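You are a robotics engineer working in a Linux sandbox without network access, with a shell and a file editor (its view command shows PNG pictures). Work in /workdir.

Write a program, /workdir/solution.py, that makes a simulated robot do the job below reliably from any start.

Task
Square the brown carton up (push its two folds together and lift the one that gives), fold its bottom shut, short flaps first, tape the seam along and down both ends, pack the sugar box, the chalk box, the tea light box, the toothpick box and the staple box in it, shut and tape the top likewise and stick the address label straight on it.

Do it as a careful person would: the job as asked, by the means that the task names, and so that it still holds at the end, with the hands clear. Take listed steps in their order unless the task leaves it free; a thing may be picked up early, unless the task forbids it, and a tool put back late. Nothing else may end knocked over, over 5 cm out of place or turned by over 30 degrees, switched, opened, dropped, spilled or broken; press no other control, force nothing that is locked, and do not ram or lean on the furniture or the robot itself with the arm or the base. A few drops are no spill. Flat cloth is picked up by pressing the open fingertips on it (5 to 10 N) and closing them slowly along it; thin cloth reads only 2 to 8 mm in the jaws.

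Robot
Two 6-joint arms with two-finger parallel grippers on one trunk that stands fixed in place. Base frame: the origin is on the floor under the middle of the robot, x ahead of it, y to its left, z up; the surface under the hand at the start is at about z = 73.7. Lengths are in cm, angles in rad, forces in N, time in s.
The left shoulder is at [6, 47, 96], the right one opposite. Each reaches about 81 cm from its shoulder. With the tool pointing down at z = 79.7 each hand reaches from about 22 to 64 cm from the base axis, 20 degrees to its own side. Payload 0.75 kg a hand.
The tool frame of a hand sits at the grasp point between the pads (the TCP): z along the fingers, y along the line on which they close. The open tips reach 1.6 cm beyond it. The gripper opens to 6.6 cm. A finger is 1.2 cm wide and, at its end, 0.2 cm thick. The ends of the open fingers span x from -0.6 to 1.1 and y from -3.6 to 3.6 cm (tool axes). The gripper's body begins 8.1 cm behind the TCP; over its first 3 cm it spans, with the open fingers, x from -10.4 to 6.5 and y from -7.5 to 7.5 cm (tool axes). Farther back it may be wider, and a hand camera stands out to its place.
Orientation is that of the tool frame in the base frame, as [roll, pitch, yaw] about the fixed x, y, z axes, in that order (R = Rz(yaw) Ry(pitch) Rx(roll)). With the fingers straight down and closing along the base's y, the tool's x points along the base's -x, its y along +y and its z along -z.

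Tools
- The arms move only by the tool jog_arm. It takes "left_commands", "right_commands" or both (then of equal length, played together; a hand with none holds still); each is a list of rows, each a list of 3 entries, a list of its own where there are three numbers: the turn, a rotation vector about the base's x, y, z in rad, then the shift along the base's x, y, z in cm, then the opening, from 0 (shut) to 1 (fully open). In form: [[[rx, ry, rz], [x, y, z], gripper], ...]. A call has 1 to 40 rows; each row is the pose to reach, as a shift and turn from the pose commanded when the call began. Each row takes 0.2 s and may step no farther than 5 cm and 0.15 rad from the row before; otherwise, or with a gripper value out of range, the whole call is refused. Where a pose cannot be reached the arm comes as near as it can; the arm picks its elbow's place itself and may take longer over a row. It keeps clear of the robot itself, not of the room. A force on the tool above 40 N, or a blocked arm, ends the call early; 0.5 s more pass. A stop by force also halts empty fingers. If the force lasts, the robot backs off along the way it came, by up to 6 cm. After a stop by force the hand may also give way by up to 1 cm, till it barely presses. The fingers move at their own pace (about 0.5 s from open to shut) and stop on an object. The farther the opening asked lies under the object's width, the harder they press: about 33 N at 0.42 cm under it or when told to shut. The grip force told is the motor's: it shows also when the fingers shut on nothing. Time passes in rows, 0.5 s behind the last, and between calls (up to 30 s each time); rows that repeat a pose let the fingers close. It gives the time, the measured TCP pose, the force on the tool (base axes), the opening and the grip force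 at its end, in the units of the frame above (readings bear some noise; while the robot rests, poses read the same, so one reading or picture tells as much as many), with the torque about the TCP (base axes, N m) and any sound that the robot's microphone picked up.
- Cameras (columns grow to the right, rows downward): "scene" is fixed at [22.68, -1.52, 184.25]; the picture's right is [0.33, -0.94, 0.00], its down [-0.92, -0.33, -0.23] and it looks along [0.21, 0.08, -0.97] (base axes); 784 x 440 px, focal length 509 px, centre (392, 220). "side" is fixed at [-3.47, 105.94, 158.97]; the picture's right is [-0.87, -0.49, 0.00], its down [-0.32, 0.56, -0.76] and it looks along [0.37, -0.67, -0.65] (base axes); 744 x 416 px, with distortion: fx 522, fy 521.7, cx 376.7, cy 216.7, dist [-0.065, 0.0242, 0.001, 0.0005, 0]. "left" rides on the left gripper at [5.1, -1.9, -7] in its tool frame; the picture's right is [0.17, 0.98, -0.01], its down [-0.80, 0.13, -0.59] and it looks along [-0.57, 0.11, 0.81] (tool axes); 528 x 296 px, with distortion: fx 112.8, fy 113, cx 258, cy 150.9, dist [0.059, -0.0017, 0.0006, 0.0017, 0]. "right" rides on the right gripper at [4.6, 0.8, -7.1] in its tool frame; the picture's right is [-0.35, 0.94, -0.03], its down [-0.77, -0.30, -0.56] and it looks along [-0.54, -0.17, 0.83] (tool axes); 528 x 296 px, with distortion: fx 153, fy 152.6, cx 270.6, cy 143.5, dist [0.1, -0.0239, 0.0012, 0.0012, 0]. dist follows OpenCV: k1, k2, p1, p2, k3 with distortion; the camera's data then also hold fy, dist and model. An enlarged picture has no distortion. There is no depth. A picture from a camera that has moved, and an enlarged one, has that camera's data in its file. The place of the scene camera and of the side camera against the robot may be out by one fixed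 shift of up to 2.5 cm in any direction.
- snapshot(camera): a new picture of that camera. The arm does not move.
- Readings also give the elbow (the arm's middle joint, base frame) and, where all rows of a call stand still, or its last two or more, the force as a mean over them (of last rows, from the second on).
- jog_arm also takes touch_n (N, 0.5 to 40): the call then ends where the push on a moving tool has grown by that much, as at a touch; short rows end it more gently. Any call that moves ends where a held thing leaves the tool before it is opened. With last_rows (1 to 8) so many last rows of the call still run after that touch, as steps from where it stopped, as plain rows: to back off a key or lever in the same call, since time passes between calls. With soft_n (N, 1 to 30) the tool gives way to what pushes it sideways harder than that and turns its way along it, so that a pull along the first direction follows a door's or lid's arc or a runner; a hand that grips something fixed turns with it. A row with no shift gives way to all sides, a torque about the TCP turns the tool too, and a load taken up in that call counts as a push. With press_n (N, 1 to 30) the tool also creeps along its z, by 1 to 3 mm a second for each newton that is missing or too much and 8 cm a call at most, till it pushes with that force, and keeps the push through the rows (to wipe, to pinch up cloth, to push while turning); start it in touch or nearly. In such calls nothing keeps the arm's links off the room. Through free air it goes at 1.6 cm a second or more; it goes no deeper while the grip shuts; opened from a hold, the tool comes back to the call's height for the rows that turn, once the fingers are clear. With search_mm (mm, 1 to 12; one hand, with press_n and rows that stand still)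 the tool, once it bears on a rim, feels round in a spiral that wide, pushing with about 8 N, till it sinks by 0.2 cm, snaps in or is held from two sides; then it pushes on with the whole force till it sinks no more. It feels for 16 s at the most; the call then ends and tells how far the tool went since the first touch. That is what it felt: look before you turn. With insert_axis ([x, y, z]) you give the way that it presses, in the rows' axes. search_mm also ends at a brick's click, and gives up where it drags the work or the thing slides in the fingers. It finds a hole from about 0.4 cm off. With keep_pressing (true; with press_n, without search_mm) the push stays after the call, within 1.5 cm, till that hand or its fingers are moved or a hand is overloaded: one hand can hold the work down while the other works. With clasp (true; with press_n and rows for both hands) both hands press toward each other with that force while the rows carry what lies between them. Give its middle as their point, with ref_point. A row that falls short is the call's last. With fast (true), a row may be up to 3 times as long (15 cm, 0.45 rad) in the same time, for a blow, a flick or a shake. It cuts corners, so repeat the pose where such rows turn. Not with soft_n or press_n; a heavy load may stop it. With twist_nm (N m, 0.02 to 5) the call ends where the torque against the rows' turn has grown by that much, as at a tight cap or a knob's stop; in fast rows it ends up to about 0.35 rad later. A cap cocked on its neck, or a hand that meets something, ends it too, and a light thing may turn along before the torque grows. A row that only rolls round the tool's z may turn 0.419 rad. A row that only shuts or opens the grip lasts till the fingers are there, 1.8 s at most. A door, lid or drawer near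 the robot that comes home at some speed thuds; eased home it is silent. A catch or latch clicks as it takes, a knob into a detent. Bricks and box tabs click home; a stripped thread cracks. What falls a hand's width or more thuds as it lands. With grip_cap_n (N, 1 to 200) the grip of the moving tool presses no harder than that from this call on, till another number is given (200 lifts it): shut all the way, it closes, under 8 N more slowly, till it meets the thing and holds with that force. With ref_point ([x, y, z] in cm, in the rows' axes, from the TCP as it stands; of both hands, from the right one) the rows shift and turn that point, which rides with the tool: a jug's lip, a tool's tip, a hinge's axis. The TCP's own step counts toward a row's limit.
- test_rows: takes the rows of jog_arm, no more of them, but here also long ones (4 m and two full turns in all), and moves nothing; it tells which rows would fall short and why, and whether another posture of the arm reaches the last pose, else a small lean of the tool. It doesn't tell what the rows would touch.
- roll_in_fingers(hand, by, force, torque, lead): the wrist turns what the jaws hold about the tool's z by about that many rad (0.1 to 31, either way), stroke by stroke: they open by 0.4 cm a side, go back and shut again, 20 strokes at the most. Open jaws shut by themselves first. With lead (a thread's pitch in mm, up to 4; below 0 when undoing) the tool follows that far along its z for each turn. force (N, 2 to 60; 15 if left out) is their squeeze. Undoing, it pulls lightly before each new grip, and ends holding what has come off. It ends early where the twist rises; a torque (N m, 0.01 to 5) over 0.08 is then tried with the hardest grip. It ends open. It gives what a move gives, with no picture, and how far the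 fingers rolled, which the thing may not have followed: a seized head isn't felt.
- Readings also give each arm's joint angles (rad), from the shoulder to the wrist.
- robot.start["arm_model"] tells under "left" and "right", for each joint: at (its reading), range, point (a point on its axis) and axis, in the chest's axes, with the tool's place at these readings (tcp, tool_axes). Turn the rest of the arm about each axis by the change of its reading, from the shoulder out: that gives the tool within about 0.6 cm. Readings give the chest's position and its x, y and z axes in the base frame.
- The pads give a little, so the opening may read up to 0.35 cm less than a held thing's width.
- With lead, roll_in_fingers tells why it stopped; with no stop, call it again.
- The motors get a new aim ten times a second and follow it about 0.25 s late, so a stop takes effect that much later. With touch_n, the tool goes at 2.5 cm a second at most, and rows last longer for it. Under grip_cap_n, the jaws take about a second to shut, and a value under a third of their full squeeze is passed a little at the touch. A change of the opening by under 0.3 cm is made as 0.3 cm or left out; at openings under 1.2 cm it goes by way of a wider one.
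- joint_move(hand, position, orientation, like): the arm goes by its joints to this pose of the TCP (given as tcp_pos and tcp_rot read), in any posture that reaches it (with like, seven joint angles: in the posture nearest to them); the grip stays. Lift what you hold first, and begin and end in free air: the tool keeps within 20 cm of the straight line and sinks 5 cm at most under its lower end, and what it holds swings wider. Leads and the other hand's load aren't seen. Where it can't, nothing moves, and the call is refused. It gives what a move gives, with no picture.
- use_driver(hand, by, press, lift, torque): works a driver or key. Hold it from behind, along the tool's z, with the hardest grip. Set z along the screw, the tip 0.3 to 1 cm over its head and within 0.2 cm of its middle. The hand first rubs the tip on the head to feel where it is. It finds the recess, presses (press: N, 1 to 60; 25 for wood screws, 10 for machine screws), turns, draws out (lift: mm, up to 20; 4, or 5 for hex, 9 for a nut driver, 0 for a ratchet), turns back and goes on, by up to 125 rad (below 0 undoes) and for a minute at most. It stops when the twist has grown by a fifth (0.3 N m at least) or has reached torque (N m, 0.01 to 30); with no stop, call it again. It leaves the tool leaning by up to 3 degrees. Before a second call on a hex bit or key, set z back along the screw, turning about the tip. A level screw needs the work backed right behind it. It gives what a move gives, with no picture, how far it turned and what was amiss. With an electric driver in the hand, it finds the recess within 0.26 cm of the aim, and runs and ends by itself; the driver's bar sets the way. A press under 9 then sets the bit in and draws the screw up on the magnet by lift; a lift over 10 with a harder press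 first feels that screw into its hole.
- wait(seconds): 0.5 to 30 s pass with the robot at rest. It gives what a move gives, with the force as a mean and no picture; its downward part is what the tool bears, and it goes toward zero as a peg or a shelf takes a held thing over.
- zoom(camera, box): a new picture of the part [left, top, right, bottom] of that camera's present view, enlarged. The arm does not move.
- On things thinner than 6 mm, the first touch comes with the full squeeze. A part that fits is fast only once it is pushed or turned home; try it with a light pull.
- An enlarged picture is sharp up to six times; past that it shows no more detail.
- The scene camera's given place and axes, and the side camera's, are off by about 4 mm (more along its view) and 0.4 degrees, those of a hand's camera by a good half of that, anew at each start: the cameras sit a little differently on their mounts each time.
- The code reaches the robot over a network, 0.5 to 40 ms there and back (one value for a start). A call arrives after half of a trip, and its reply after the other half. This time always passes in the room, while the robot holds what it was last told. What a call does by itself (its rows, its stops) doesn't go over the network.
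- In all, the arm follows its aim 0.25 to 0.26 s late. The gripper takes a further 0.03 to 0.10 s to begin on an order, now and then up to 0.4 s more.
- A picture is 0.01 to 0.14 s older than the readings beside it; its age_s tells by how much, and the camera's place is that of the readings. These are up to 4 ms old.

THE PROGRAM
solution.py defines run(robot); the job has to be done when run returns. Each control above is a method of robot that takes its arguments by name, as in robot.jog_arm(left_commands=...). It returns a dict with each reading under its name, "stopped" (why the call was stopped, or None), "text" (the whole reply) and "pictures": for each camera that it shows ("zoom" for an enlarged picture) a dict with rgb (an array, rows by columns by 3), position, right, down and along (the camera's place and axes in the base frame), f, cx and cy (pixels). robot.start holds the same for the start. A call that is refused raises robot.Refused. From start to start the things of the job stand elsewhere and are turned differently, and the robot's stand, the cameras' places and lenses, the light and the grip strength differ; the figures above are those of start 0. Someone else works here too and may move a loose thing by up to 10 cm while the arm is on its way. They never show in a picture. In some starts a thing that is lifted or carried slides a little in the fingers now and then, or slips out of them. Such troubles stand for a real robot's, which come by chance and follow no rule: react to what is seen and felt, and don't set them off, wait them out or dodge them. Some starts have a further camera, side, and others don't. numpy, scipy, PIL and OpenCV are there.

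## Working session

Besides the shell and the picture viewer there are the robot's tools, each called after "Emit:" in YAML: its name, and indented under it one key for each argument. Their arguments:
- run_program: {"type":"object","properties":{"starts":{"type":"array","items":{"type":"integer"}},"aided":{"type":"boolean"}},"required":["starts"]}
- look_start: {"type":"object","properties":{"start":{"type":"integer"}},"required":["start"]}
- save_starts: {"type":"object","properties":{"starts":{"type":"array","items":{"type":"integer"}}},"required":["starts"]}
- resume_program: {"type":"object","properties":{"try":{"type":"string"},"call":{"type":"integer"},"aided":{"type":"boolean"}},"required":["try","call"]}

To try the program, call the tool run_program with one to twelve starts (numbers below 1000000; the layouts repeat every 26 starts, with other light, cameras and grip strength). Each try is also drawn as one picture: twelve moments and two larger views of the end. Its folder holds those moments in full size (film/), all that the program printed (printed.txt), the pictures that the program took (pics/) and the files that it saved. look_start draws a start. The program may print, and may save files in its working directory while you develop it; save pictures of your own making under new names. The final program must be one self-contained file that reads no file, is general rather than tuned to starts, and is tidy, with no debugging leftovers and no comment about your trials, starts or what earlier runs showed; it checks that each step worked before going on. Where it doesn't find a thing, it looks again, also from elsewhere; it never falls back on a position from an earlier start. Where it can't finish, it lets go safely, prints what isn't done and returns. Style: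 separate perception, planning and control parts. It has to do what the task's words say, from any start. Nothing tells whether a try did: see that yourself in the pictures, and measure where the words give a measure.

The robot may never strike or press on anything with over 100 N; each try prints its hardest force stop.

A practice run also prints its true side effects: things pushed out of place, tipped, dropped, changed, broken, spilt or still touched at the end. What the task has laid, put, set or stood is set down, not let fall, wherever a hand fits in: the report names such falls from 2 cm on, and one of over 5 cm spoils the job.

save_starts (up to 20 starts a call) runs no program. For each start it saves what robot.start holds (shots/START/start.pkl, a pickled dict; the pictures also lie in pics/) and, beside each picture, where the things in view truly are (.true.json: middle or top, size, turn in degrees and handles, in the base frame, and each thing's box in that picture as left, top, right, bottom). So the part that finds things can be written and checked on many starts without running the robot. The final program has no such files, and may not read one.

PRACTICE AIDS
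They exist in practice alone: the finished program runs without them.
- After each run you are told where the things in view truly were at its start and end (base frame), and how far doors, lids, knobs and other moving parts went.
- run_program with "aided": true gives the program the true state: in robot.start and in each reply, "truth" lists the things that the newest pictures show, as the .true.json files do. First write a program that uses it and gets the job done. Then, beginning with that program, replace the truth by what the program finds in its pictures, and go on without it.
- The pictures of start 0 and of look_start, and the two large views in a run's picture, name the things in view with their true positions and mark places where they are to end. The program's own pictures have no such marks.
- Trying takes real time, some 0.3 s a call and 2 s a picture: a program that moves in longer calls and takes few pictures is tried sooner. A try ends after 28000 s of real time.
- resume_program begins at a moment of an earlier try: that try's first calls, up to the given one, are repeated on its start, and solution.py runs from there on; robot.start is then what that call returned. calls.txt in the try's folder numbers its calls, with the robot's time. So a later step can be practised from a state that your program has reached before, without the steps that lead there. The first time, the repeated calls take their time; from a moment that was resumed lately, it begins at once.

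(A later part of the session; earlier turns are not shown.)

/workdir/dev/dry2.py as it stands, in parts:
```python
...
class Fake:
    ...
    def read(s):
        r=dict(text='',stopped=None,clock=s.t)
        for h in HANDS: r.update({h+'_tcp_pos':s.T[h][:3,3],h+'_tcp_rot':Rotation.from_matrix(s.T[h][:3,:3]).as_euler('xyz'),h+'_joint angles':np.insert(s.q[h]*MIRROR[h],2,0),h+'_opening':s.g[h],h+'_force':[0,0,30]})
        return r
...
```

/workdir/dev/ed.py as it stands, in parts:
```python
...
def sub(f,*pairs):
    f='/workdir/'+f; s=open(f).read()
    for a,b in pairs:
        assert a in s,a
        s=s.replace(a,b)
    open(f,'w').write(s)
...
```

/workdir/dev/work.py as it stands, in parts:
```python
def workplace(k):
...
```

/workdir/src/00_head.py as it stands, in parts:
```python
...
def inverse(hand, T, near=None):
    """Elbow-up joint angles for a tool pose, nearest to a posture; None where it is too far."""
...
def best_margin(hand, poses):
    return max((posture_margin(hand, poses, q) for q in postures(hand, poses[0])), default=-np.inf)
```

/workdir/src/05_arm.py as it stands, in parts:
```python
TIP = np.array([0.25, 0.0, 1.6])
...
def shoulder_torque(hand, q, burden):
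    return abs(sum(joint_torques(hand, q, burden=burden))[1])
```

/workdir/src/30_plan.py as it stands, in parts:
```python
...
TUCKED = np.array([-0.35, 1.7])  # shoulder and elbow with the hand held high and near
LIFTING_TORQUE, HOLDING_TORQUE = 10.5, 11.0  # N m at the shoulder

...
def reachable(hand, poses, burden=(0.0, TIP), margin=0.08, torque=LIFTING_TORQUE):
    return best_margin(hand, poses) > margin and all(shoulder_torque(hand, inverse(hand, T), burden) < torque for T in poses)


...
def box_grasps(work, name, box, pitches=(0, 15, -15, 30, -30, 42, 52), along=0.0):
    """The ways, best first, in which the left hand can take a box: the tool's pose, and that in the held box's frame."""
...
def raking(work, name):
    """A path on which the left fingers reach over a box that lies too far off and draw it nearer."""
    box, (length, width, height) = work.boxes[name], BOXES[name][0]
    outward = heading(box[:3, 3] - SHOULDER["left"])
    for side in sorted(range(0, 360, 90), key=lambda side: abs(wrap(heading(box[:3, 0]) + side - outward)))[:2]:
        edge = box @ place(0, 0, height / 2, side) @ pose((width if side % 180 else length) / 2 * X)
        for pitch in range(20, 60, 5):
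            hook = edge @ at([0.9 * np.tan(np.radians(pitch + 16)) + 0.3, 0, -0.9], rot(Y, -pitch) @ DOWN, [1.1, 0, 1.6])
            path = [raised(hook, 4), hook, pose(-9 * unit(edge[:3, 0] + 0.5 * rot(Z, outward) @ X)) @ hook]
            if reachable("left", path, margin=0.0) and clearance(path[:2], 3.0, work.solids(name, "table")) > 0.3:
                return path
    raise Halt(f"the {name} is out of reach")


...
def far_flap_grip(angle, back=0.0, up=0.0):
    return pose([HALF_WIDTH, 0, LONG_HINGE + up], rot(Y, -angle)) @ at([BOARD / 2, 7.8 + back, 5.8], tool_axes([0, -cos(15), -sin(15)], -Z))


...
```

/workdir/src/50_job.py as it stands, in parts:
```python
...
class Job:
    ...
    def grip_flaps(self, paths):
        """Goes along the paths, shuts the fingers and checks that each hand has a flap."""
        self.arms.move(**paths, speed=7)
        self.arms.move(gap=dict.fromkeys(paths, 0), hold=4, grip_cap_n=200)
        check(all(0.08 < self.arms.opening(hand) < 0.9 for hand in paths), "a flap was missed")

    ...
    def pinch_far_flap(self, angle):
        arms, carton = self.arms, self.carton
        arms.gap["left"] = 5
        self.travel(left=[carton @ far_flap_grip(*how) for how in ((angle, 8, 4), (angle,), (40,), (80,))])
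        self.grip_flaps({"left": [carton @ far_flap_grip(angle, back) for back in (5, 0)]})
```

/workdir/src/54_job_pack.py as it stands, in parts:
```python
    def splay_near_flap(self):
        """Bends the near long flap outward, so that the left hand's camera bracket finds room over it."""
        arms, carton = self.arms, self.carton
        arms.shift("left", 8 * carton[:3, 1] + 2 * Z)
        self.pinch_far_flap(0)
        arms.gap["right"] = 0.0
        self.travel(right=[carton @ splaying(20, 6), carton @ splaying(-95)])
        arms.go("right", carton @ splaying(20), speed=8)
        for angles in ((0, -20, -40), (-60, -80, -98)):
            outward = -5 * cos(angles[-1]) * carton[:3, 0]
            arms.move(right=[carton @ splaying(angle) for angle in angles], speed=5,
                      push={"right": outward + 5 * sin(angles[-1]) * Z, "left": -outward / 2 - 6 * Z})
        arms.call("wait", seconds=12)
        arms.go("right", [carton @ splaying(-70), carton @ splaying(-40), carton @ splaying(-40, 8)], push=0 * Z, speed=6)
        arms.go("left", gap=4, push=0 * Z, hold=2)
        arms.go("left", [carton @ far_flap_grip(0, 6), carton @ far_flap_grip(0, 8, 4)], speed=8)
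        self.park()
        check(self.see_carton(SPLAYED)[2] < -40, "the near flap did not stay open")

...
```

```bash
cd /workdir && cat src/40_arms.py src/52_job_tape.py src/32_plan_tape.py; cat dev/b.sh dev/g.sh dev/s.sh dev/ed.py
```

```text
class FellShort(Halt):
    """An arm could not take a commanded pose."""


class Arms:
    """Moves the hands to absolute poses, allowing for the errors, sag, friction and softness of the joints."""

    def __init__(self, robot):
        self.robot, self.reading = robot, robot.start
        self.aim, self.sent, self.drag, self.push = {}, {}, {}, {}
        self.base, self.zero, self.mount = both(lambda _: pose()), both(lambda _: np.zeros(6)), both(lambda _: pose())
        self.trim, self.gap = both(lambda _: np.zeros(6)), both(lambda _: FULL_OPENING)
        self.burden, self.contact = both(lambda _: (0.0, TIP)), both(lambda _: TIP)
        for hand in HANDS:
            self.restart(hand)

    def restart(self, hand):
        """Commands the pose that the hand has, so that rows count from a known pose again."""
        self.sent[hand] = T = raised(self.as_read(hand), 0.5)
        try:
            self.call("joint_move", hand=hand, position=T[:3, 3].tolist(), like=list(self.reading[hand + "_joint angles"]),
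                      orientation=Rotation.from_matrix(T[:3, :3]).as_euler("xyz").tolist())
        except self.robot.Refused:
            self.sent[hand] = self.as_read(hand)
        self.aim[hand] = self.pose(hand)
        self.drag[hand], self.trim[hand], self.push[hand] = np.zeros(6), np.zeros(6), np.zeros(3)

    def call(self, control, **arguments):
        self.reading = getattr(self.robot, control)(**arguments)

    def as_read(self, hand):
        return pose(self.reading[hand + "_tcp_pos"], Rotation.from_euler("xyz", self.reading[hand + "_tcp_rot"]).as_matrix())

    def joints(self, hand):
        return np.delete(self.reading[hand + "_joint angles"], 2) * MIRROR[hand] + self.zero[hand]

    def pose(self, hand):
        return self.base[hand] @ forward(hand, self.joints(hand))[0]

    def solve(self, hand, T, near):
        """The joint angles for a pose, or for the nearest one if it is a little too far."""
        own = inv(self.base[hand]) @ T
        span = apply(own, -HAND_LENGTH * Z) - SHOULDER[hand]
        q = inverse(hand, pose(-np.clip(np.linalg.norm(span) - 60.2, 0, 2) * unit(span)) @ own, near)
        if q is None:
            raise Halt(f"the {hand} hand cannot reach {T[:3, 3].round()}")
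        return q

    def tip(self, hand):
        return apply(self.pose(hand), TIP)

    def opening(self, hand):
        return self.reading[hand + "_opening"]

    def upward_force(self, hand):
        return self.reading[hand + "_force"][2]

    def heard(self):
        return "".join(line for line in self.reading["text"].splitlines() if line.startswith("heard"))

    def camera_correction(self, hand):
        return self.pose(hand) @ self.mount[hand] @ inv(self.as_read(hand))

    def solids(self):
        return [apply(self.base[hand], solid) for hand in HANDS for solid in arm_solids(hand, self.joints(hand), self.opening(hand))]

    def commands(self, hand, path, pushes):
        """The poses to command so that the hand follows a path and pushes with the given forces."""
        poses, before = [], self.solve(hand, self.aim[hand], self.joints(hand))
        for T, push in zip(path, pushes):
            q = self.solve(hand, T, before)
            own, extra = joint_torques(hand, q, push, self.contact[hand], self.burden[hand])
            band = JOINT_DRAG + JOINT_DRAG_UNDER_LOAD * np.abs(own + extra)
            self.drag[hand] = np.clip(self.drag[hand] + 2 * (q - before), -band, band)
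            sent = q - self.zero[hand] + JOINT_SAG * own + extra / JOINT_STIFFNESS + self.drag[hand] + self.trim[hand]
            sent[4] = np.copysign(max(abs(sent[4]), 0.025), sent[4])  # a wrist that is quite straight has no definite roll
            poses.append(forward(hand, sent)[0])
            before = q
        return poses

    def follow(self, **routes):
        """Moves each of the arms through a list of postures."""
        rows = max(map(len, routes.values()))
        for hand in routes:
            self.trim[hand] = np.zeros(6)
        if self.play({hand: ([self.base[hand] @ forward(hand, route[min(row, len(route) - 1)])[0] for row in range(rows)],
                             [0 * Z] * rows) for hand, route in routes.items()}, {}):
            raise Halt("an arm was stopped on its way")

    def move(self, left=None, right=None, gap=None, push=None, speed=15.0, turn=32.0, hold=0, **options):
        """Moves the hands together through a pose or a list of poses each. True if the robot stopped the call.

        gap gives new finger openings in cm, push the forces that the fingertips build up on the way, both by hand.
        """
        gap, push = gap or {}, push or {}
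        goals = {hand: [T] if isinstance(T, np.ndarray) else list(T) for hand, T in zip(HANDS, (left, right)) if T is not None}
        legs = max(map(len, goals.values()), default=1)
        for hand in (*gap, *push):
            goals.setdefault(hand, [self.aim[hand]] * legs)
        self.gap.update(gap)
        ramp = max([np.linalg.norm(push[hand] - self.push[hand]) / 3 for hand in push], default=0) / legs
        paths = {hand: [self.aim[hand]] for hand in goals}
        for leg in range(legs):
            ends = {hand: (paths[hand][-1], goals[hand][leg]) for hand in goals}
            rows = int(np.ceil(max(1, ramp, *(travel_time(A, B, speed, turn) / 0.2 - 1e-6 for A, B in ends.values()))))
            for hand, (A, B) in ends.items():
                paths[hand] += [blend(A, B, (row + 1) / rows) for row in range(rows)]
        plans = {}
        for hand, path in paths.items():
            pushes = list(np.linspace(self.push[hand], push.get(hand, self.push[hand]), len(path)))
            plans[hand] = (path[1:] + path[-1:] * hold, pushes[1:] + pushes[-1:] * hold)
        return self.play(plans, options)

    def play(self, plans, options):
        """Sends each hand's path and pushes in as few calls as may be."""
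        rows = [{hand: self.sent[hand] for hand in plans}]
        for poses in zip(*(self.commands(hand, *plan) for hand, plan in plans.items())):
            ends = {hand: (rows[-1][hand], T) for hand, T in zip(plans, poses)}
            parts = int(max(travel_time(A, B, 4.8, 8.3) for A, B in ends.values())) + 1
            rows += [{hand: blend(A, B, (part + 1) / parts) for hand, (A, B) in ends.items()} for part in range(parts)]
        for hand, (path, pushes) in plans.items():
            self.aim[hand], self.sent[hand], self.push[hand] = path[-1], rows[-1][hand], pushes[-1]
        for done in range(0, len(rows) - 1, 40):
            origin, *batch = rows[done:done + 41]
            self.call("jog_arm", **options, **{
                hand + "_commands": [[rotvec(row[hand] @ inv(origin[hand])).tolist(), (row[hand] - origin[hand])[:3, 3].tolist(),
                                      float(np.clip(self.gap[hand] / FULL_OPENING, 0, 1))] for row in batch] for hand in plans})
            short = "out of reach" in self.reading["text"]
            if self.reading["stopped"] or short:
                for hand in plans:
                    self.restart(hand)
                if short:
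                    raise FellShort("an arm fell short of its pose")
                return True
        return False

    def go(self, hand, goal=None, gap=None, push=None, **options):
        """move for one hand."""
        return self.move(**{hand: self.aim[hand] if goal is None else goal}, gap=None if gap is None else {hand: gap},
                         push=None if push is None else {hand: np.asarray(push, float)}, **options)

    def shift(self, hand, by, **options):
        return self.go(hand, pose(by) @ self.aim[hand], **options)

    def bear(self, hand, force, deepest=2.5):
        """Lowers a hand till it bears on something with a force. False if it finds nothing so near."""
        while deepest > 0 and self.upward_force(hand) < force - 1:
            step = np.clip(0.05 * (force - self.upward_force(hand)), 0.15, 0.35)
            self.shift(hand, -step * Z)
            deepest -= step
        return deepest > 0

    def draw_in(self, hand):
        """Bends the elbow of an arm that is stretched too far to lift its burden."""
        route = [self.joints(hand)]
        while shoulder_torque(hand, route[-1], self.burden[hand]) > LIFTING_TORQUE:
            route.append(route[-1] + [0, 0, 0.03, 0, 0, 0])
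        if route[1:]:
            self.follow(**{hand: route})

    def settle(self, *hands, within=0.2, tries=3):
        """Corrects the commands of hands in free air till they read what is aimed at."""
        for _ in range(tries):
            off = [hand for hand in hands if np.linalg.norm(self.tip(hand) - apply(self.aim[hand], TIP)) > within]
            if not off:
                return
            for hand in off:
                q = self.joints(hand)
                self.trim[hand] = self.trim[hand] + 0.8 * (self.solve(hand, self.aim[hand], q) - q)
            self.move(**{hand: self.aim[hand] for hand in off})

    def held_gun(self):
        return self.arms.pose("right") @ inv(self.gun_hold)

    def roller(self):
        return apply(inv(self.carton) @ self.held_gun(), ROLLER)

    def see_held_gun(self):
        """Finds how the gun sits in the fingers now."""
        check(self.holds_gun(), "the tape gun has slipped out")
        hold = fit_held_gun(self.sight.look(moved(self.held_gun(), GUN_BLOCKS)), self.arms.pose("right"), TAPING_HOLD)
        if hold is not None:
            self.hold_gun(hold)

    def taping(self, *points):
        return [self.carton @ gun @ self.gun_hold for gun in rolled(*points)]

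    def roll(self, *points, push=0 * Z, speed=8):
        """Moves the gun through the points. True if tape was heard to come off the roll."""
        self.arms.go("right", self.taping(*points), push=self.carton[:3, :3] @ push, speed=speed, turn=20)
        return "rip" in self.arms.heard()

    def roll_along(self, start, end):
        self.roll((start, ON_LID + 0.8, 10, 0), speed=3)
        self.stick([(y, ON_LID, 10, 0) for y in np.linspace(start, end, 4)], -Z, 8)

    def tape_first_half(self):
        """Holds the long flaps shut and tapes up the first end and along to the middle of the seam."""
        arms, carton, leg = self.arms, self.carton, first_leg(self.work, self.carton, self.gun_hold)
        above = (-17, 14, -35, leg[0][3])
        arms.gap["left"] = FULL_OPENING
        self.travel(left=[carton @ seam_hold(10), carton @ seam_hold(0)], right=self.taping(above, leg[0]))
        arms.go("left", carton @ seam_hold(2), push=-8 * Z, speed=6)
        arms.go("left", carton @ seam_hold(-0.4), push=-18 * Z, speed=3)
        self.roll(above, np.add(leg[0], [-3, 2, 0, 0]))
        self.see_carton((90, 90, 90, 90))
        self.see_held_gun()
        self.roll(np.add(leg[0], [-1.5, 0.3, 0, 0]))
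        self.stick(leg, Y, 5)
        self.roll(np.add(leg[-1], [-0.8, -0.5, 0, 0]), speed=3)
        self.roll(np.add(leg[-1], [-0.8, 0, 0, 0]), (-ON_WALL - 0.5, 7, -30, 0), (-10, ON_LID + 1.2, 10, 0))
        self.see_held_gun()
        self.roll_along(-9.8, -0.5)

    def tape_second_half(self):
        """Brings the carton to where the gun reaches its second end, tapes on and down that end, and tears the tape off."""
        arms, middle, leg = self.arms, self.roller()[1] + 1, None
        self.roll((middle - 1, ON_LID + 1.8, 10, 0))
        arms.go("left", self.carton @ seam_hold(1.5), push=0 * Z, speed=6)
        arms.go("left", self.carton @ pose(8 * Y) @ seam_hold(12))
        self.travel(left=[self.carton @ wall_push(7, 14), self.carton @ wall_push(0), self.carton @ lid_hold(0)])
        for _ in range(3):
            if leg is None:
                self.push_carton(finishing_place(self.work, self.carton, self.gun_hold))
                leg = last_leg(self.work, self.carton, self.gun_hold, 0.8, HOLDING_TORQUE)
        check(leg, "the carton could not be pushed into the tape gun's reach")
        self.press_lid(5.8)
        self.roll_along(middle, 9.8)
        arms.go("left", self.carton @ lid_hold(2), push=0 * Z, speed=6)
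        arms.shift("left", self.carton[:3, :3] @ [3, -4, 1])
        self.roll(*leg[:3])
        self.press_lid(2)
        self.see_held_gun()
        self.roll(leg[2])
        self.stick(leg[3:], -Y, 5)
        self.roll(np.add(leg[-1], [1, 0, 0, 0]), speed=4)
        arms.go("left", self.carton @ lid_hold(2, 2), push=0 * Z, speed=6)
        arms.go("left", self.carton @ lid_hold(20, 12))
        self.park("left")
        arms.go("right", tearing_off(arms.aim["right"], self.carton), speed=8)
        arms.draw_in("right")

    def stick(self, points, inward, force):
        """Presses the roller on the carton and rolls it through the points, harder if the tape doesn't take."""
        self.roll(points[0], push=force * inward, speed=3)
        for _ in range(4):
            if "rip" in self.arms.heard():
                break
            force *= 1.12
            self.roll(points[0], push=force * inward, speed=3)
        stuck = [self.roll(*stretch, push=1.1 * force * inward, speed=2.5) for stretch in zip(points, points[1:])]
        check(any(stuck), "the tape did not stick")

    def press_lid(self, aside):
        self.arms.go("left", [self.carton @ lid_hold(up, aside) for up in (3, 0)], push=0 * Z, speed=8)
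        self.arms.go("left", push=-18 * Z)
        self.arms.bear("left", 14)

    def lay_gun(self, spot):
        """Lays the gun that hangs from the fingers on the table."""
        arms, path = self.arms, gun_lift(spot)[::-1]
        self.hold_gun(gun_grip(25))
        self.travel(right=path, load=[apply(inv(self.gun_hold), lattice(GUN_BLOCKS, 3))])
        arms.go("right", path[1], speed=8)
        arms.burden["right"], arms.contact["right"] = (0.0, TIP), TIP
        arms.go("right", raised(path[2], 0.4), speed=6)
        arms.go("right", gap=4.8, hold=3)
        arms.go("right", backed(path[2], 8))
        self.work.gun = spot

    def put_gun(self, room=()):
        self.travel(right=[aloft(25, 90)])
        self.travel(right=[aloft(25, 20)])
        self.lay_gun(gun_spot(self.work, self.gun_home, room))

    def lay_down(self):
        """Lifts the carton between the fingertips, off its middle, so that it swings over, and lays it on a long wall."""
        arms, ground, goal = self.arms, raised(self.carton, -self.foot), pose([42, 0, self.work.table])

        def pivots(*steps):
            return both(lambda hand: [pivoting(hand, blend(ground, goal, share), x, z, out) for share, x, z, out in steps])

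        def clasp(share):
            return both(lambda hand: -3.5 * SIDE[hand] * blend(ground, goal, share)[:3, 1])

        arms.gap.update(both(lambda _: 0.0))
        self.travel(**pivots((0, -5, 24, 3), (0, -5, 11, 0), (1, 0, 13, 0)))
        self.see_carton((90, 90, 90, 90))
        ground = raised(self.carton, -self.foot)
        arms.move(**pivots((0, -5, 24, 3), (0, -5, 11, 2.5)))
        arms.settle(*HANDS)
        arms.move(**pivots((0, -5, 11, -0.4)), push=clasp(0), speed=3, hold=1)
        arms.move(**pivots((0, -4, 14, -0.4), (0, -2, 17, -0.4), (0, -2, 19, -0.4)), speed=4, hold=3)
        for share in (0.5, 1):
            arms.move(**pivots(*((s, 2 * s - 2, 19, -0.4) for s in (share - 0.25, share))), push=clasp(share), speed=6)
        arms.move(**pivots((1, 0, 12.9, -0.4)), speed=4, hold=1)
        arms.move(**pivots((1, 0, 12.9, 3)), push=both(lambda _: 0 * Z), speed=4)
        arms.move(**pivots((1, 0, 22, 4)))
        self.foot = LID + BOARD / 2
        self.see_tube(goal @ pose(1.65 * X))

    def see_tube(self, guess):
        """Finds the carton that lies on a long wall, and checks that it is square."""
        def tube(shear):
            return moved(raised(lying(pose()), HALF_WIDTH * (cos(shear) - 1)), carton_panels(lower=self.foot > LID + 1, shear=shear))

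        self.work.carton = moved(guess, tube(0))
        self.park()
        found = self.find_carton(guess, tube, [10])
        check(found and abs(found[1][0]) < 20, "the carton does not lie square")
        self.tube = found[0]

    def push_carton(self, goal):
        """Pushes the carton by its end wall, with the gun going along over it."""
        arms, shift = self.arms, goal @ inv(self.carton)
        arms.gap["left"] = FULL_OPENING
        self.travel(left=[self.carton @ wall_push(3, 12), self.carton @ wall_push(0), goal @ wall_push(0), goal @ lid_hold(0)])
        arms.go("left", [self.carton @ wall_push(1.5), self.carton @ wall_push(0)], speed=8)
        arms.move(**both(lambda hand: shift @ arms.aim[hand]), push={"left": -2 * goal[:3, 1]}, speed=4)
        arms.go("left", goal @ wall_push(1.5), push=0 * Z)
        arms.go("left", goal @ wall_push(3, 12), gap=0)
        self.carton = goal
        self.see_carton((90, 90, 90, 90))


GUN_GRIP, GUN_WEIGHT, GUN_BALANCE = np.array([4.3, 0.0, -0.4]), 3.0, np.array([12.0, 1.0, 0.0])
TAPING_HOLD = pose([5.2, 0, 0], tool_axes([cos(100), 0, -sin(100)], -X))
ON_WALL, ON_LID = HALF_LENGTH + BOARD + ROLLER_RADIUS, LID + ROLLER_RADIUS


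def gun_grip(angle, yaw=0):
    """The tool's pose in the gun's frame, with the fingers at an angle to the way from the handle to the roller."""
    return pose(GUN_GRIP, rot(Z, yaw) @ tool_axes([cos(angle), 0, -sin(angle)], -X))


def gun_lift(gun):
    """The right hand's path from the handle of the lying gun up to where the gun hangs free; None if it is out of reach."""
    for angle, yaw in product((80, 60), (0, 6, -6, 12, -12)):
        path = [raised(gun @ gun_grip(tilt, yaw), up) for tilt, up in ((angle, 0), (60, 12), (60, 26))]
        if reachable("right", path, (GUN_WEIGHT / 2, TIP)) and handy("right", path[0]):
            return path
    return None


def aloft(bearing, pitch):
    """The right hand high over the table, pitched up from pointing down toward its bracket's bearing."""
    return pose([42, -32, 106 + pitch / 9], rot(Z, bearing) @ rot(Y, -pitch) @ DOWN)


def rolling(y, z, lean, skew=0):
    """The gun in the carton's frame, its roller over the seam and its handle leaning toward +y."""
    return at([0, y, z], rot(Y, skew) @ rot(X, -lean) @ np.column_stack([-Z, -Y, -X]), ROLLER)


def rolled(*points):
    """Poses of the gun, in fine steps, through points that each give y, z, lean and skew."""
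    steps = [np.linspace(a, b, int(abs(b[2] - a[2]) / 9) + 2)[1:] for a, b in zip(points, points[1:])]
    return [rolling(*point) for point in np.vstack([points[:1], *steps])]


def first_leg(work, carton, hold):
    """Points up the end wall at which the tape begins, with the gun as square to it as the table lets it be."""
    def point(z, skew):
        leans = (lean for lean in range(-80, 0, 2) if apply(carton @ rolling(0, z, lean, skew), GUN_ROLL)[:, 2].min() > work.table + 0.7)
        return -ON_WALL, z, next(leans), skew

    legs = [[point(z, skew) for z in (2.4, 4.2, 6.0)] for skew in range(0, 31, 5)]
    return max(legs, key=lambda leg: min(2, clearance([carton @ pose(-back * Y) @ rolling(*point) @ hold for point in leg for back in (0, 3)],
                                                      2.0, work.solids("carton"))))


def seam_hold(up):
    """The open left hand with a fingertip on each long flap, near the seam's end."""
    return at([0, 7.5, LID + up], rot(Z, -22) @ tool_axes([0, -1, -1], -Z), [-0.6, 0, 1.6])


def wall_push(out, up=0.0):
    """The open left hand with its fingertips at the end wall."""
    return at([0, HALF_LENGTH + BOARD + out, up + 1.5], tool_axes([0, -sin(28), -cos(28)], Z), [-0.6, 0, 1.6])


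def lid_hold(up, aside=5.8):
    """The shut left hand on the far long flap, leaning away from the seam."""
    return at([aside, 1 + aside, LID + up], rot(Y, 40) @ tool_axes([0, -sin(34), -cos(34)], Z), [1.1, 0, 1.6])


def gun_burden(hold):
    return GUN_WEIGHT, apply(inv(hold), GUN_BALANCE)


def gun_spot(work, home, room=()):
    """The free place nearest to its home where the gun can be laid and taken again."""
    points, blocks, middle = lattice(GUN_BLOCKS, 2.5), work.solids("gun", "table"), pose([9.35, 1.75, 0])
    options = sorted(product(range(-24, 19, 2), range(-36, 7, 2), range(-60, 61, 12)), key=lambda how: np.hypot(*how[:2]) + abs(how[2]) / 8)
    for x, y, turn in options:
        spot = pose([x, y, 0]) @ home @ middle @ place(0, 0, 0, turn) @ inv(middle)
        if distance(apply(spot, points), blocks) > 0.8 and distance(apply(spot, points), work.carton + list(room)) > 1.5 \
                and work.bears(moved(spot, [GUN_ROLL, GUN_ROLLER])):
            path = gun_lift(spot)
            if path and clearance(path, 4.8, blocks) > 1:
                return spot
    raise Halt("there is no free place for the tape gun")


def tearing_off(tool, carton):
    """The right hand's way up from the carton's second end and back over it, on which the outstretched arm need not rise."""
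    wrist = apply(tool, -HAND_LENGTH * Z)
    path = [pose(wrist, rot(carton[:3, 1], -angle)) @ pose(-wrist) @ tool for angle in range(8, 41, 8)]
    return path + [swung("right", path[-1], -by * carton[:3, 1]) for by in (5, 10, 15)]


def last_leg(work, carton, hold, room, torque):
    """Points from over the seam's end round the edge and down the end wall; None if the hand lacks the room or the strength."""
    load = [apply(inv(hold), lattice(GUN_BLOCKS, 3))]
    for skew, lean in product(range(4, 29, 4), (96, 91, 86)):
        leg = [(11, ON_LID + 1.2, 14, 0), (13.6, 7.2, 60, skew), (ON_WALL + 1, 5, lean, skew), (ON_WALL, 5, lean, skew), (ON_WALL, 1, lean, skew)]
        path = [carton @ rolling(*point) @ hold for point in [(-1, ON_LID, 10, 0), *leg]]
        if clearance([raised(path[-1], -0.6)], 2.0, work.solids("carton"), load) > room and reachable("right", path, gun_burden(hold), torque=torque):
            return leg
    return None


def finishing_place(work, carton, hold):
    """The nearest place to which the carton can be pushed so that the gun reaches down its second end."""
    body, others = lattice([block(8, 11, LID)], 3), work.solids("carton", "table")
    goals = [carton @ pose(rot(Z, curve * far / 2) @ (-far * Y), rot(Z, curve * far)) for curve in (0, -0.3, 0.3) for far in range(2, 23)]
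    goals = [goal for goal in goals if distance(apply(goal, body), others) > 1.2 and clearance([goal @ lid_hold(0)], 0.0, others) > 1
             and reachable("left", [goal @ lid_hold(3), goal @ lid_hold(-2, 2)])]
    return first((goal for torque, goal in product((10.2, 10.5, 10.8), goals) if last_leg(work, goal, hold, 1.5, torque)),
                 "there is no place where the tape gun reaches the carton's second end")
#!/bin/bash
# b.sh mainfile : build dev solution from src + spy
cd /workdir; cat src/*.py exp/spy.py "$@" > solution.py; python3 -m py_compile solution.py
#!/bin/bash
# g.sh [-a] [from [to]] : logs of the last run(s), -a with the calls
cd /workdir; n=${R:-$(ls runs | tail -1 | cut -c1-3)}; a=0; [ "$1" = -a ] && { a=1; shift; }
for d in runs/$n*; do echo $d; awk -v a=$a -v f=${1:-0} -v t=${2:-99999} '/^#/{n=substr($1,2)+0; if(!a) next} n>=f&&n<=t' $d/log.txt | sed -E 's/\[ +/[/g; s/ +\]/]/g; s/\. / /g; s/\.\]/]/g; s/  +/ /g' | cut -c1-${W:-230}; done
#!/bin/bash
# s.sh : compact log
W=${W:-175} /workdir/dev/g.sh "$@" | sed 's/heard: //' | tr '\n' ';' | sed -E 's/\|( (bb|fb|lb|rb)(90|89|91)| lw8[5-9]| lw9[0-4])*/|/g; s/;runs/\nruns/g'; echo
import re
def sub(f,*pairs):
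    f='/workdir/'+f; s=open(f).read()
    for a,b in pairs:
        assert a in s,a
        s=s.replace(a,b)
    open(f,'w').write(s)
def redef(f,text):
    """replace (or append) each top-level def or method in text"""
    f='/workdir/'+f; s=open(f).read(); ind='    ' if text.lstrip('\n').startswith('    ') else ''
    for part in re.split(r'\n(?=%sdef )'%ind,'\n'+text.strip('\n'))[1:]:
        name=re.match(r'\s*def (\w+)',part)[1]; part=part.rstrip('\n')+'\n'
        m=re.search(r'^%sdef %s\(.*\n(?:\n*%s    .*\n)*'%(ind,name,ind),s,re.M)
        s=s[:m.start()]+part+s[m.end():] if m else s+('\n' if ind else '\n\n')+part
    open(f,'w').write(s)
def undef(f,*names):
    f='/workdir/'+f; s=open(f).read()
    for name in names:
        m=re.search(r'\n+^( *)def %s\(.*\n(?:\n*\1    .*\n)*'%name,s,re.M); s=s[:m.start()]+'\n'+s[m.end():]
    open(f,'w').write(s)
```

```bash
cd /workdir && cat src/15_things.py src/05_arm.py; grep -n "^def \|^class \|    def " src/00_head.py src/20_sight.py | cut -d: -f3- | tr '\n' ' '; echo; cat exp/spy.py | head -120
```

```text
def cos(degrees):
    return np.cos(np.radians(degrees))


def sin(degrees):
    return np.sin(np.radians(degrees))


def place(x, y, z, yaw):
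    return pose([x, y, z], rz(np.radians(yaw)))


def heading(direction):
    return np.degrees(np.arctan2(direction[1], direction[0]))


def wrap(degrees, period=360):
    return (degrees + period / 2) % period - period / 2


def block(x, y, z):
    """Corners of a block; a single number stands for a span from minus to plus that number."""
    x, y, z = (span if np.ndim(span) else (-span, span) for span in (x, y, z))
    return np.array([[a, b, c] for a in x for b in y for c in z], float)


def moved(T, solids):
    return [apply(T, solid) for solid in solids]


def drum(centre, radius, z):
    return np.array([[centre[0] + radius * cos(a), centre[1] + radius * sin(a), c] for a in range(0, 360, 15) for c in z])


# Boxes have their frame in their middle, x along their length.
BOXES = {"sugar box": ((10.5, 5.0, 3.6), "orange"), "tea light box": ((8.2, 4.2, 3.4), "red"),
         "toothpick box": ((7.0, 4.8, 3.4), "yellow"), "chalk box": ((8.8, 5.2, 2.2), "green"),
         "staple box": ((6.6, 4.0, 2.6), "blue")}

# The tape gun has its frame in the handle's middle, x toward the roller and z away from the side plate.
GUN_HEIGHT, ROLLER, ROLLER_RADIUS = 2.9, np.array([23.55, -3.35, 0.0]), 1.15
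GUN_HANDLE, GUN_ROLL = block((-6, 6.9), 1.05, 1.6), drum((13.0, 2.5), 5.5, (-2.4, 2.4))
GUN_HUB, GUN_ROLLER = drum((13.0, 2.5), 3.75, (2.4,)), drum(ROLLER, ROLLER_RADIUS, (-2.6, 2.6))
GUN_PLATE = np.array([[x, y, -2.75] for x, y in ((6, -1.2), (6, 1.2), (13, 5.5), (24, -2.3), (24, -4.4))])
GUN_BLOCKS = [block((-6, 6), 1.1, 1.6), block((6, 8), 1.3, 2.9), block((18, 24.7), (-4.5, 1), 2.9),
              *(apply(place(13.0, 2.5, 0, yaw), block(5.4, 2.2, 2.9)) for yaw in range(0, 180, 45))]

# The label's frame is in its middle, x from its free end into the feeder.
LABEL, LABEL_HEIGHT, FEEDER = block(5.7, 3.8, 0.0), 7.55, block((-2.6, 7.7), 6.3, (-7.5, -0.1))

# The carton's frame is in its middle, y along the seam and z toward the flaps that are being worked on.
HALF_WIDTH, HALF_LENGTH, LONG_HINGE, SHORT_HINGE, FLAP, BOARD = 7.5, 10.5, 5.05, 4.65, 7.6, 0.4
LID = LONG_HINGE + BOARD / 2
FLAT_CARTON = block(12.7, 17.8, (0.0, 1.3))
FLAT_LAYERS = [block(12.7, (-3, 17.8), (0, 0.4)), block(12.3, (-17.8, -3), (0.25, 0.65)),
               block(12.3, (3, 17.8), (0.6, 1.0)), block(12.7, (-17.8, 3), (0.9, 1.3))]

# The gripper's rail, body, bracket, camera and wrist in the tool frame, and the platform that the arms stand on.
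HAND_BODY = [block(1.8, 7.5, (-10, -7.6)), block(3.2, 4, (-10, -7.6)), block((-10.6, 1.5), 2.5, (-14, -10)),
             block((3.9, 6.8), 2.7, (-9, -6.7)), block(3, 3, (-23, -14))]
PLATFORM = block((-20, 17.5), 62, (60, 83.6))


def hand_solids(gap):
    finger = block(1, (0, 1), (-7.6, 1.6)) * np.tile([[3.3, 3.0, 1], [0.85, 0.25, 1]], (4, 1)) + [0.25, gap / 2, 0]
    return [finger, finger * [1, -1, 1], *HAND_BODY]


def arm_solids(hand, q, gap):
    T, elbow, wrist = forward(hand, q)
    links = [apply(pose(elbow, tool_axes(end - elbow, rz(q[0]) @ Y)), block(3.5, 3, (-3, 32))) for end in (SHOULDER[hand], wrist)]
    return moved(T, hand_solids(gap)) + links


def box_corners(name):
    return block(*np.array(BOXES[name][0]) / 2)


def carton_panels(upper=(0, 0, 0, 0), lower=True, shear=0.0):
    """Walls and flaps of the opened carton. upper: how far the flaps at +x, +y, -x and -y are folded in, in degrees."""
    panels = []
    for side, angle in enumerate(upper):
        out, half, hinge = (HALF_LENGTH, HALF_WIDTH, SHORT_HINGE) if side % 2 else (HALF_WIDTH, HALF_LENGTH, LONG_HINGE)
        wall = block((out, out + BOARD), half + BOARD / 2, (-hinge - FLAP * lower, hinge))
        flap = apply(pose([out, 0, hinge], ry(-np.radians(angle))), block((0, BOARD), half - 0.3, (0, FLAP)))
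        panels += [panel @ rz(side * np.pi / 2).T @ [[cos(shear), sin(shear), 0], [0, 1, 0], [0, 0, 1]] for panel in (wall, flap)]
    return panels


TIP = np.array([0.25, 0.0, 1.6])
FULL_OPENING = 6.6
JOINT_STIFFNESS = np.array([72.0, 360.0, 400.0, 100.0, 150.0, 60.0])  # N m / rad
JOINT_SAG = np.array([0.0, 2.75, 1.9, 10.0, 2.5, 15.0]) * 1e-3  # rad / N m of the arm's own weight
JOINT_DRAG = np.array([2.5, 1.5, 2.0, 2.5, 3.0, 2.0]) * 1e-3  # rad
JOINT_DRAG_UNDER_LOAD = np.array([0.0, 1.6, 1.6, 0.0, 0.0, 0.0]) * 1e-3  # rad / N m


def at(point, R, held=TIP):
    """Tool pose that puts a point of the tool, by default the fingertips, at a place."""
    return pose(np.asarray(point, float) - R @ held, R)


def joint_torques(hand, q, push=0 * Z, contact=TIP, burden=(0.0, TIP)):
    """The torques with which the joints bear the arm itself, and a burden and a push."""
    T, elbow, wrist = forward(hand, q)
    shoulder, forearm = SHOULDER[hand], rz(q[0]) @ ry(q[1] + q[2] - np.pi / 2)
    axes = np.array([Z, forearm[:, 1], forearm[:, 1], forearm[:, 0], (forearm @ rx(q[3]))[:, 1], T[:3, 2]])
    pivots = np.array([shoulder, shoulder, elbow, wrist, wrist, wrist])

    def torques(point, force, last=5):
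        return np.sum(np.cross(point - pivots, force) * axes, axis=1) / 100 * (np.arange(6) <= last)

    own = (torques((shoulder + elbow) / 2, 7.8 * Z, 1) + torques((elbow + wrist) / 2, 6.9 * Z, 2)
           + torques(apply(T, [-1, 0, -12]), 9.8 * Z))
    return own, torques(apply(T, contact), push) + torques(apply(T, burden[1]), burden[0] * Z)


def shoulder_torque(hand, q, burden):
    return abs(sum(joint_torques(hand, q, burden=burden))[1])
class Halt(Exception): def both(each): def unit(v): def rot(axis, degrees): def rotvec(R): def pose(p=(0, 0, 0), R=np.eye(3)): def nudged(x, y, z, *degrees): def inv(T): def apply(T, points): def blend(A, B, s): def travel_time(A, B, speed, turn): def apart(A, B): def tool_axes(fingers, bracket): def rx(a): def ry(a): def rz(a): def forward(hand, q): def inverse(hand, T, near=None): def posture_margin(hand, poses, q): def postures(hand, T): def best_margin(hand, poses): def ramp(values, low, high): class Camera:     def __init__(self, picture, correction):     def project(self, points):     def on_level(self, pixels, z): class View(Camera):     def __init__(self, picture, correction=pose(), grey=None):         def tint(low, high, least, strength=depth):     def table_grey(self):     def paint(self, solids):     def hide(self, solids, margin=0.7):     def share(self, grades, solids):     def total(self, grades, solids):     def plan(self, grades, z): def outline_mask(solids, origin=PLAN[0, 0], shape=PLAN.shape[:2]): def stencil(solids, yaw): def coverage(plan, solids, yaw): def search(parts, yaws): def climb(score, start, steps, rounds=2): def trace(view, own, other, solids, reach):     def read(grades, offsets): def align(sightings, spread, reaches=(2.0, 1.0, 0.5)):         def misses(trial):         def costs(trial): def rim(x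, y, width): def find_box(view, name, table, top): def fit_box(view, name, guess):     def T(x, y, yaw): def find_flat_carton(view, table, depth=0.001): def card_sighting(view, model): def fit_flat_carton(view, guess, depth):     def T(x, y, yaw, farther): def fit_carton(view, guess, shape, spread=()): def fit_arm(hand, looks, flat):     def errors(*p):     def model(q):         def solids(*p): def find_gun(view, table): def gun_match(view): def fit_lying_gun(view, guess):     def T(x, y, yaw): def fit_held_gun(view, tool, hold):     def held(swing, twist, along, deeper):     def match(*slip): def find_label(view, table): def fit_label(view, guess): def largest_patch(mask): def find_table(view, table): def find_sign(view, table, top): class Sight:     def __init__(self, robot, arms):     def from_hand(self, hand):     def look(self, points, margin=5.0, detail=0.12): 

import pickle, os, glob, traceback, sys, time
from PIL import Image
np.set_printoptions(precision=1, suppress=True, linewidth=160)
LOG=open('log.txt','a'); FAKE=os.getcwd()=='/tmp/dry'
def log(*a): print(*(('%.1f'%x if isinstance(x,float) else x) for x in a),file=LOG,flush=True)
class Spy:
    def __init__(s,robot):
        s.r,s.start,s.Refused,s.n,s.truth,s.k=robot,robot.start,robot.Refused,0,{},0; s.note(robot.start); s.job=None
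    def note(s,r): s.fresh={t['name']:t for t in r.get('truth',[])}; s.truth.update(s.fresh)
    def __getattr__(s,name):
        def call(**k):
            r=getattr(s.r,name)(**k); s.n+=1; s.note(r)
            if name in('jog_arm','joint_move','wait') and s.job:
                A=s.job.arms; A.reading=r; o=['#%d'%s.n]
                for h in HANDS:
                    if h+'_commands' in k: o+=[h[0],A.tip(h),'e',A.tip(h)-apply(A.aim[h],TIP),'F',np.round(r[h+'_force']).astype(int),'o',r[h+'_opening']]
                log(*o,*(['R',s.job.roller()] if s.__dict__.get('gunlog') and 'right_commands' in k else []),s.state())
                ex=[l for l in r['text'].split('\n') if not l.startswith(('clock','left_','right_','chest','left joints','right joints','stops so far','stopped in'))]
                if ex or r['stopped']: log('  !%d'%s.n,(r['stopped'] or '')[:90],*ex,*([np.round(A.joints(h)-A.zero[h],2).tolist() for h in HANDS] if 'out of' in r['text'] else []))
            return r
        return call
    def state(s):
        c=s.fresh.get('brown carton')
        a={''.join(w[0] for w in n.split()[2:4]):t['now'] for n,t in s.fresh.items() if 'now' in t}
        return '| '+' '.join('%s%.0f'%kv for kv in sorted(a.items()) if abs(kv[1])>1.5 and kv[0] not in('bw','rw'))+(' C%s %d %d'%(np.array(c['centre']),c['yaw'],c['tilt']) if c else '')
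def keep(v,name,solids=()):
    SPY.k+=1; im=np.ascontiguousarray((255*(v.rgb/255)**.75).astype('u1'))
    for s in solids: cv2.polylines(im,[cv2.convexHull(np.round(v.project(s)*16).astype(np.int32))],True,(0,255,0),1,cv2.LINE_AA,4)
    Image.fromarray(im).save('v%04d_%s.png'%(SPY.n,name))
_View=View.__init__
def _v(s,picture,correction=pose(),grey=None):
    _View(s,picture,correction,grey)
    if SPY.job is not None:
        SPY.view=s; pickle.dump((picture,correction.copy(),grey,dict(SPY.truth),dict(SPY.fresh),{k:v for k,v in SPY.job.arms.reading.items() if k!='pictures'},SPY.job.arms.solids(),both(SPY.job.arms.pose)),open('p%04d.pkl'%SPY.n,'wb'))
View.__init__=_v
_fc=fit_carton
def fit_carton(view,guess,shape,spread=()):
    r=_fc(view,guess,shape,spread); keep(view,'carton',moved(r[0],shape(*r[1])) if r else moved(guess,shape(*[0]*len(spread))))
    if r:
        c=SPY.fresh.get('brown carton'); D=inv(guess)@r[0]; e=''
        if c and SPY.job.carton is not None: E=inv(r[0])@place(*c['centre'],c['yaw']+90); e='err %.1f %.1f %.0f'%(E[0,3]-7.7*np.sign(E[0,3]),E[1,3],wrap(heading(E[:3,0]),180))
        log('  fit#%d'%SPY.n,D[:2,3],'%.0f'%heading(D[:3,0]),np.round(r[1]).astype(int),e,SPY.state().split(' C')[0])
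    else: log('  fit#%d None'%SPY.n,SPY.state())
    return r
def side(name,p,size=45):
    if 'side' not in SPY.cams: return
    C=SPY.cams['side']; d=np.asarray(p)-C['position']; z=d@C['along']; u,v=C['cx']+C['f']*d@C['right']/z,C['cy']+C['f']*d@C['down']/z; h=C['f']*size/z/2
    im=SPY.zoom(camera='side',box=[int(max(0,u-h)),int(max(0,v-h)),int(min(744,u+h)),int(min(416,v+h))])['pictures']['zoom']['rgb']; m=(im.shape[1]-520)//2
    Image.fromarray((255*(im[:,m:m+520]/255)**.7).astype('u1')).save('v%04d_%s.png'%(SPY.n,name))
def ck(name):
    j=SPY.job; strip=lambda o:{k:v for k,v in o.__dict__.items() if k not in('robot','arms','sight','r','job','start','Refused','view','overview','work')}
    a=strip(j.arms); a['reading']={k:v for k,v in a['reading'].items() if k!='pictures'}
    pickle.dump((strip(j),a,strip(j.sight),strip(SPY),j.work.__dict__),open('ck_%d.pkl'%SPY.n,'wb')); log('CK',name,SPY.n,'t=%d'%j.arms.reading['clock'])
def begin(robot,at=None):
    global SPY
    SPY=Spy(robot)
    if at is None:
        SPY.cams={k:{a:b for a,b in v.items() if a!='rgb'} for k,v in robot.start['pictures'].items()}; SPY.t0=dict(SPY.truth); SPY.job=Job(SPY); return SPY.job
    j,a,s=Job.__new__(Job),Arms.__new__(Arms),Sight.__new__(Sight)
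    j.work=Workplace()
    for o,d in zip((j,a,s,SPY,j.work),pickle.load(open(glob.glob('/workdir/runs/%s*/ck_%d.pkl'%at)[0],'rb'))): o.__dict__.update(d)
    j.robot=a.robot=s.robot=SPY; s.arms=a; j.overview=None; j.arms,j.sight,SPY.job=a,s,j; return j
def run(robot):
    try: main(robot)
    except Exception: log('FAIL',[(f.name,f.lineno) for f in traceback.extract_tb(sys.exc_info()[2])][2:9],traceback.format_exc().strip().split("\n")[-1])
def handpic(h,name,box=None):
    im=SPY.zoom(camera=h,box=box or SPY.job.sight.frames[h])['pictures']['zoom']['rgb']; Image.fromarray((255*(im/255)**.7).astype('u1')).save('v%04d_%s.png'%(SPY.n,name))
def true_gun():
    t=SPY.fresh.get('red tape gun'); j=SPY.job
    if t is None or 'handles' not in t: return None
    R0=(j.arms.pose('right')@inv(j.gun_hold))[:3,:3]
    def res(x):
        R=Rotation.from_rotvec(x[:3]).as_matrix()@R0; p=x[3:]; h=np.hypot(R[0,0],R[1,0])
        return np.r_[p-t['handles'][0],p+R@[9.35,1.75,0]-t['centre'],wrap(heading(R[:,0])-t['yaw'])*0.1*h*(h>0.4),0.1*(np.degrees(np.arccos(R[2,2]))-t['tilt']),0.7*(np.abs(R[2])@[30.7,12.5,5.8]-np.diff(t['foot_top_z'])),x[:3]*0.05]
    x=optimize.least_squares(res,np.r_[0,0,0,t['handles'][0]]).x
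    return pose(x[3:],Rotation.from_rotvec(x[:3]).as_matrix()@R0)
def holdtext(H): return '%s rel%.0f tw%.0f ca%.0f'%(H[:3,3],np.degrees(np.arctan2(-H[2,2],H[0,2])),np.degrees(H[0,1]),np.degrees(H[2,1]))
def gunlog():
    G=true_gun(); j=SPY.job; c=SPY.fresh.get('brown carton')
    if G is None: return 'no gun'
    K=j.carton
    if c: K=min((place(*c['centre'],c['yaw']+90)@pose(7.7*X)@place(0,0,0,a) for a in(0,180)),key=lambda T:abs(wrap(heading(T[:3,0])-45))) if j.foot>7 else K
    Q=inv(K)@G
    return 'G%s R%s ln%.0f'%(holdtext(inv(G)@j.arms.pose('right')),apply(Q,ROLLER),np.degrees(np.arctan2(-Q[1,0],-Q[2,0])))
_fh=fit_held_gun
def fit_held_gun(view,tool,hold):
    r=_fh(view,tool,hold); keep(view,'gun',moved(tool@inv(hold if r is None else r),[GUN_HANDLE,GUN_ROLL,GUN_ROLLER])); log('  held#%d'%SPY.n,None if r is None else holdtext(r),gunlog()); return r
```

```bash
cd /workdir && python3 - <<'E'
exec(open('dev/ed.py').read())
sub('src/50_job.py',('self.grip_flaps({"left": [carton @ far_flap_grip(angle, back) for back in (5, 0)]})','self.grip_flaps({"left": carton @ far_flap_grip(angle)})'))
sub('src/54_job_pack.py',('[carton @ far_flap_grip(0, 6), carton @ far_flap_grip(0, 8, 4)]','carton @ far_flap_grip(0, 8, 4)'))
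sub('src/30_plan.py',('reachable("left", path, margin=0.0)','reachable("left", path, margin=0.0, torque=SINKING_TORQUE)'),('LIFTING_TORQUE, HOLDING_TORQUE = 10.5, 11.0','LIFTING_TORQUE, HOLDING_TORQUE, SINKING_TORQUE = 10.5, 11.0, 11.3'))
E
cat dev/dry2.py; cat dev/work.py; python3 - <<'E'
exec(open('/workdir/dev/work.py').read())
for k in range(26):
    w=workplace(k); w=w[0] if isinstance(w,tuple) else w
    o=[]
    for n,T in w.boxes.items():
        if next(box_grasps(w,n,T),None) is None:
            try:
                p=raking(w,n); o.append((n,T[:2,3].round(),[round(float(shoulder_torque('left',inverse('left',P),(0,TIP))),1) for P in p],round(float(best_margin('left',p)),2)))
            except Halt as e: o.append((n,T[:2,3].round(),'NO'))
    if o: print(k,o)
E
```

```text
"""dry2.py 'j.step();...' k... : runs job steps on a fake robot"""
exec(open('/workdir/dev/env.py').read()); exec(open('/workdir/dev/work.py').read())
import traceback,types
class Fake:
    Refused=Exception
    def __init__(s):
        s.T=both(parked); s.q=both(lambda h:inverse(h,s.T[h])); s.g=both(lambda h:6.6); s.n=0; s.t=0; s.warn={}; s.start=s.read()
    def read(s):
        r=dict(text='',stopped=None,clock=s.t)
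        for h in HANDS: r.update({h+'_tcp_pos':s.T[h][:3,3],h+'_tcp_rot':Rotation.from_matrix(s.T[h][:3,:3]).as_euler('xyz'),h+'_joint angles':np.insert(s.q[h]*MIRROR[h],2,0),h+'_opening':s.g[h],h+'_force':[0,0,30]})
        return r
    def joint_move(s,hand,position,orientation,like): s.T[hand]=pose(position,Rotation.from_euler('xyz',orientation).as_matrix()); return s.read()
    def wait(s,seconds): s.t+=seconds; return s.read()
    def jog_arm(s,**k):
        s.n+=1; who=[f.name for f in traceback.extract_stack() if '50_' in f.filename and f.name not in('travel','<lambda>','<genexpr>')][-1:]
        for h in HANDS:
            O=s.T[h]
            for r,p,g in k.get(h+'_commands',[]):
                T=pose(O[:3,3]+p,Rotation.from_rotvec(r).as_matrix()@O[:3,:3]); assert travel_time(s.T[h],T,5,8.59)<=1,('row too long',s.q[h],inverse(h,T,s.q[h]))
                q=inverse(h,T,s.q[h]); m=np.minimum(q-JOINT_LOW,JOINT_HIGH-q)
                if m.min()<0.02: s.warn[(*who,h[0],'j%d'%m.argmin())]=round(m.min(),2)
                if np.abs(q-s.q[h]).max()>0.5: s.warn[(*who,h[0],'jump')]=1
                c=distance(lattice(arm_solids(h,q,6.6*g)[:-2],3),[PLATFORM]+j.work.sign+j.work.feeder)
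                if c<0.8: s.warn[(*who,h[0],'hit')]=min(round(c,1),s.warn.get((*who,h[0],'hit'),9))
                s.T[h],s.q[h],s.g[h]=T,q,g*6.6
        s.t+=0.5+0.2*max(len(k.get(h+'_commands',[])) for h in HANDS); return s.read()
class NoSight:
    def __init__(s,*a): pass
    def __getattr__(s,n): return lambda *a,**k:s
Sight=NoSight; check=lambda *a:None
fit_carton=lambda v,g,shape,sp:(g,[0]*len(sp)); fit_arm=lambda *a:(np.zeros(6),pose(),pose()); find_box=lambda v,n,*a:j.work.boxes[n]
Job.flat_unmoved=lambda s:True; Job.holds_box=lambda *a:True; Job.survey=lambda s:s.park()
_r,_g=raking,gun_push
def raking(w,n): p=_r(w,n); w.boxes[n]=p[2]@inv(p[1])@w.boxes[n]; return p
def gun_push(w,F):
    p=_g(w,F)
    if p: d=p[2][:3,3]-p[1][:3,3]; w.gun=pose(d-2*unit(d))@w.gun
    return p
if os.path.exists('/workdir/dev/dry_more.py'): exec(open('/workdir/dev/dry_more.py').read())
for k in map(int,sys.argv[2:]):
    r=Fake(); j=Job(r); j.work,j.flat=workplace(k); j.gun_home=j.work.gun
    try: exec(sys.argv[1])
    except Exception: print('FAIL',[(f.name,f.lineno) for f in traceback.extract_tb(sys.exc_info()[2])][2:8],traceback.format_exc().strip().split("\n")[-1])
    print(k,r.n,'calls %ds'%r.t,*['%s=%s'%('/'.join(a),b) for a,b in r.warn.items()])
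def workplace(k):
    f='/tmp/wp%d.pkl'%k
    if os.path.exists(f): d,F=pickle.load(open(f,'rb')); w=Workplace(); w.__dict__.update(d); return w,F
    t=truth(k); i=t['brown carton inside']; F=place(*apply(place(*i['top'],i['yaw']),[7.5,4.45,-7.85]),i['yaw']+90); w=Workplace(); w.table=z=F[2,3]
    w.boxes={n:place(*t[n]['centre'],t[n]['yaw']) for n in BOXES}; w.carton=[apply(F,FLAT_CARTON)]
    w.label=place(*t['address label']['centre'],t['address label']['yaw']+90); w.feeder=[apply(w.label,FEEDER)]
    v=View(loadpic(glob.glob('/workdir/shots/%d/pics/*scene.png'%k)[0]))
    w.top=outline_mask([PLAN[(cv2.morphologyEx((v.plan(v.colour['table']*(v.light>.85),z)>.5).astype('u1'),cv2.MORPH_OPEN,np.ones((15,15)))>0)&(PLAN[...,0]>21)]]); w.sign=find_sign(v,z,w.top>outline_mask([apply(T,box_corners(n)*1.8) for n,T in w.boxes.items()]))
    g=t.get('red tape gun'); w.gun=place(*g['handles'][0],g['yaw']) if g else find_gun(v,z)
    if w.gun is None: print('(no gun %d)'%k); w.gun=F@place(-5,-33,2.9,0)
    pickle.dump((w.__dict__,F),open(f,'wb')); return w,FTraceback (most recent call last):
  File "<stdin>", line 3, in <module>
  File "<string>", line 3, in workplace
NameError: name 'os' is not defined. Did you forget to import 'os'?
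```

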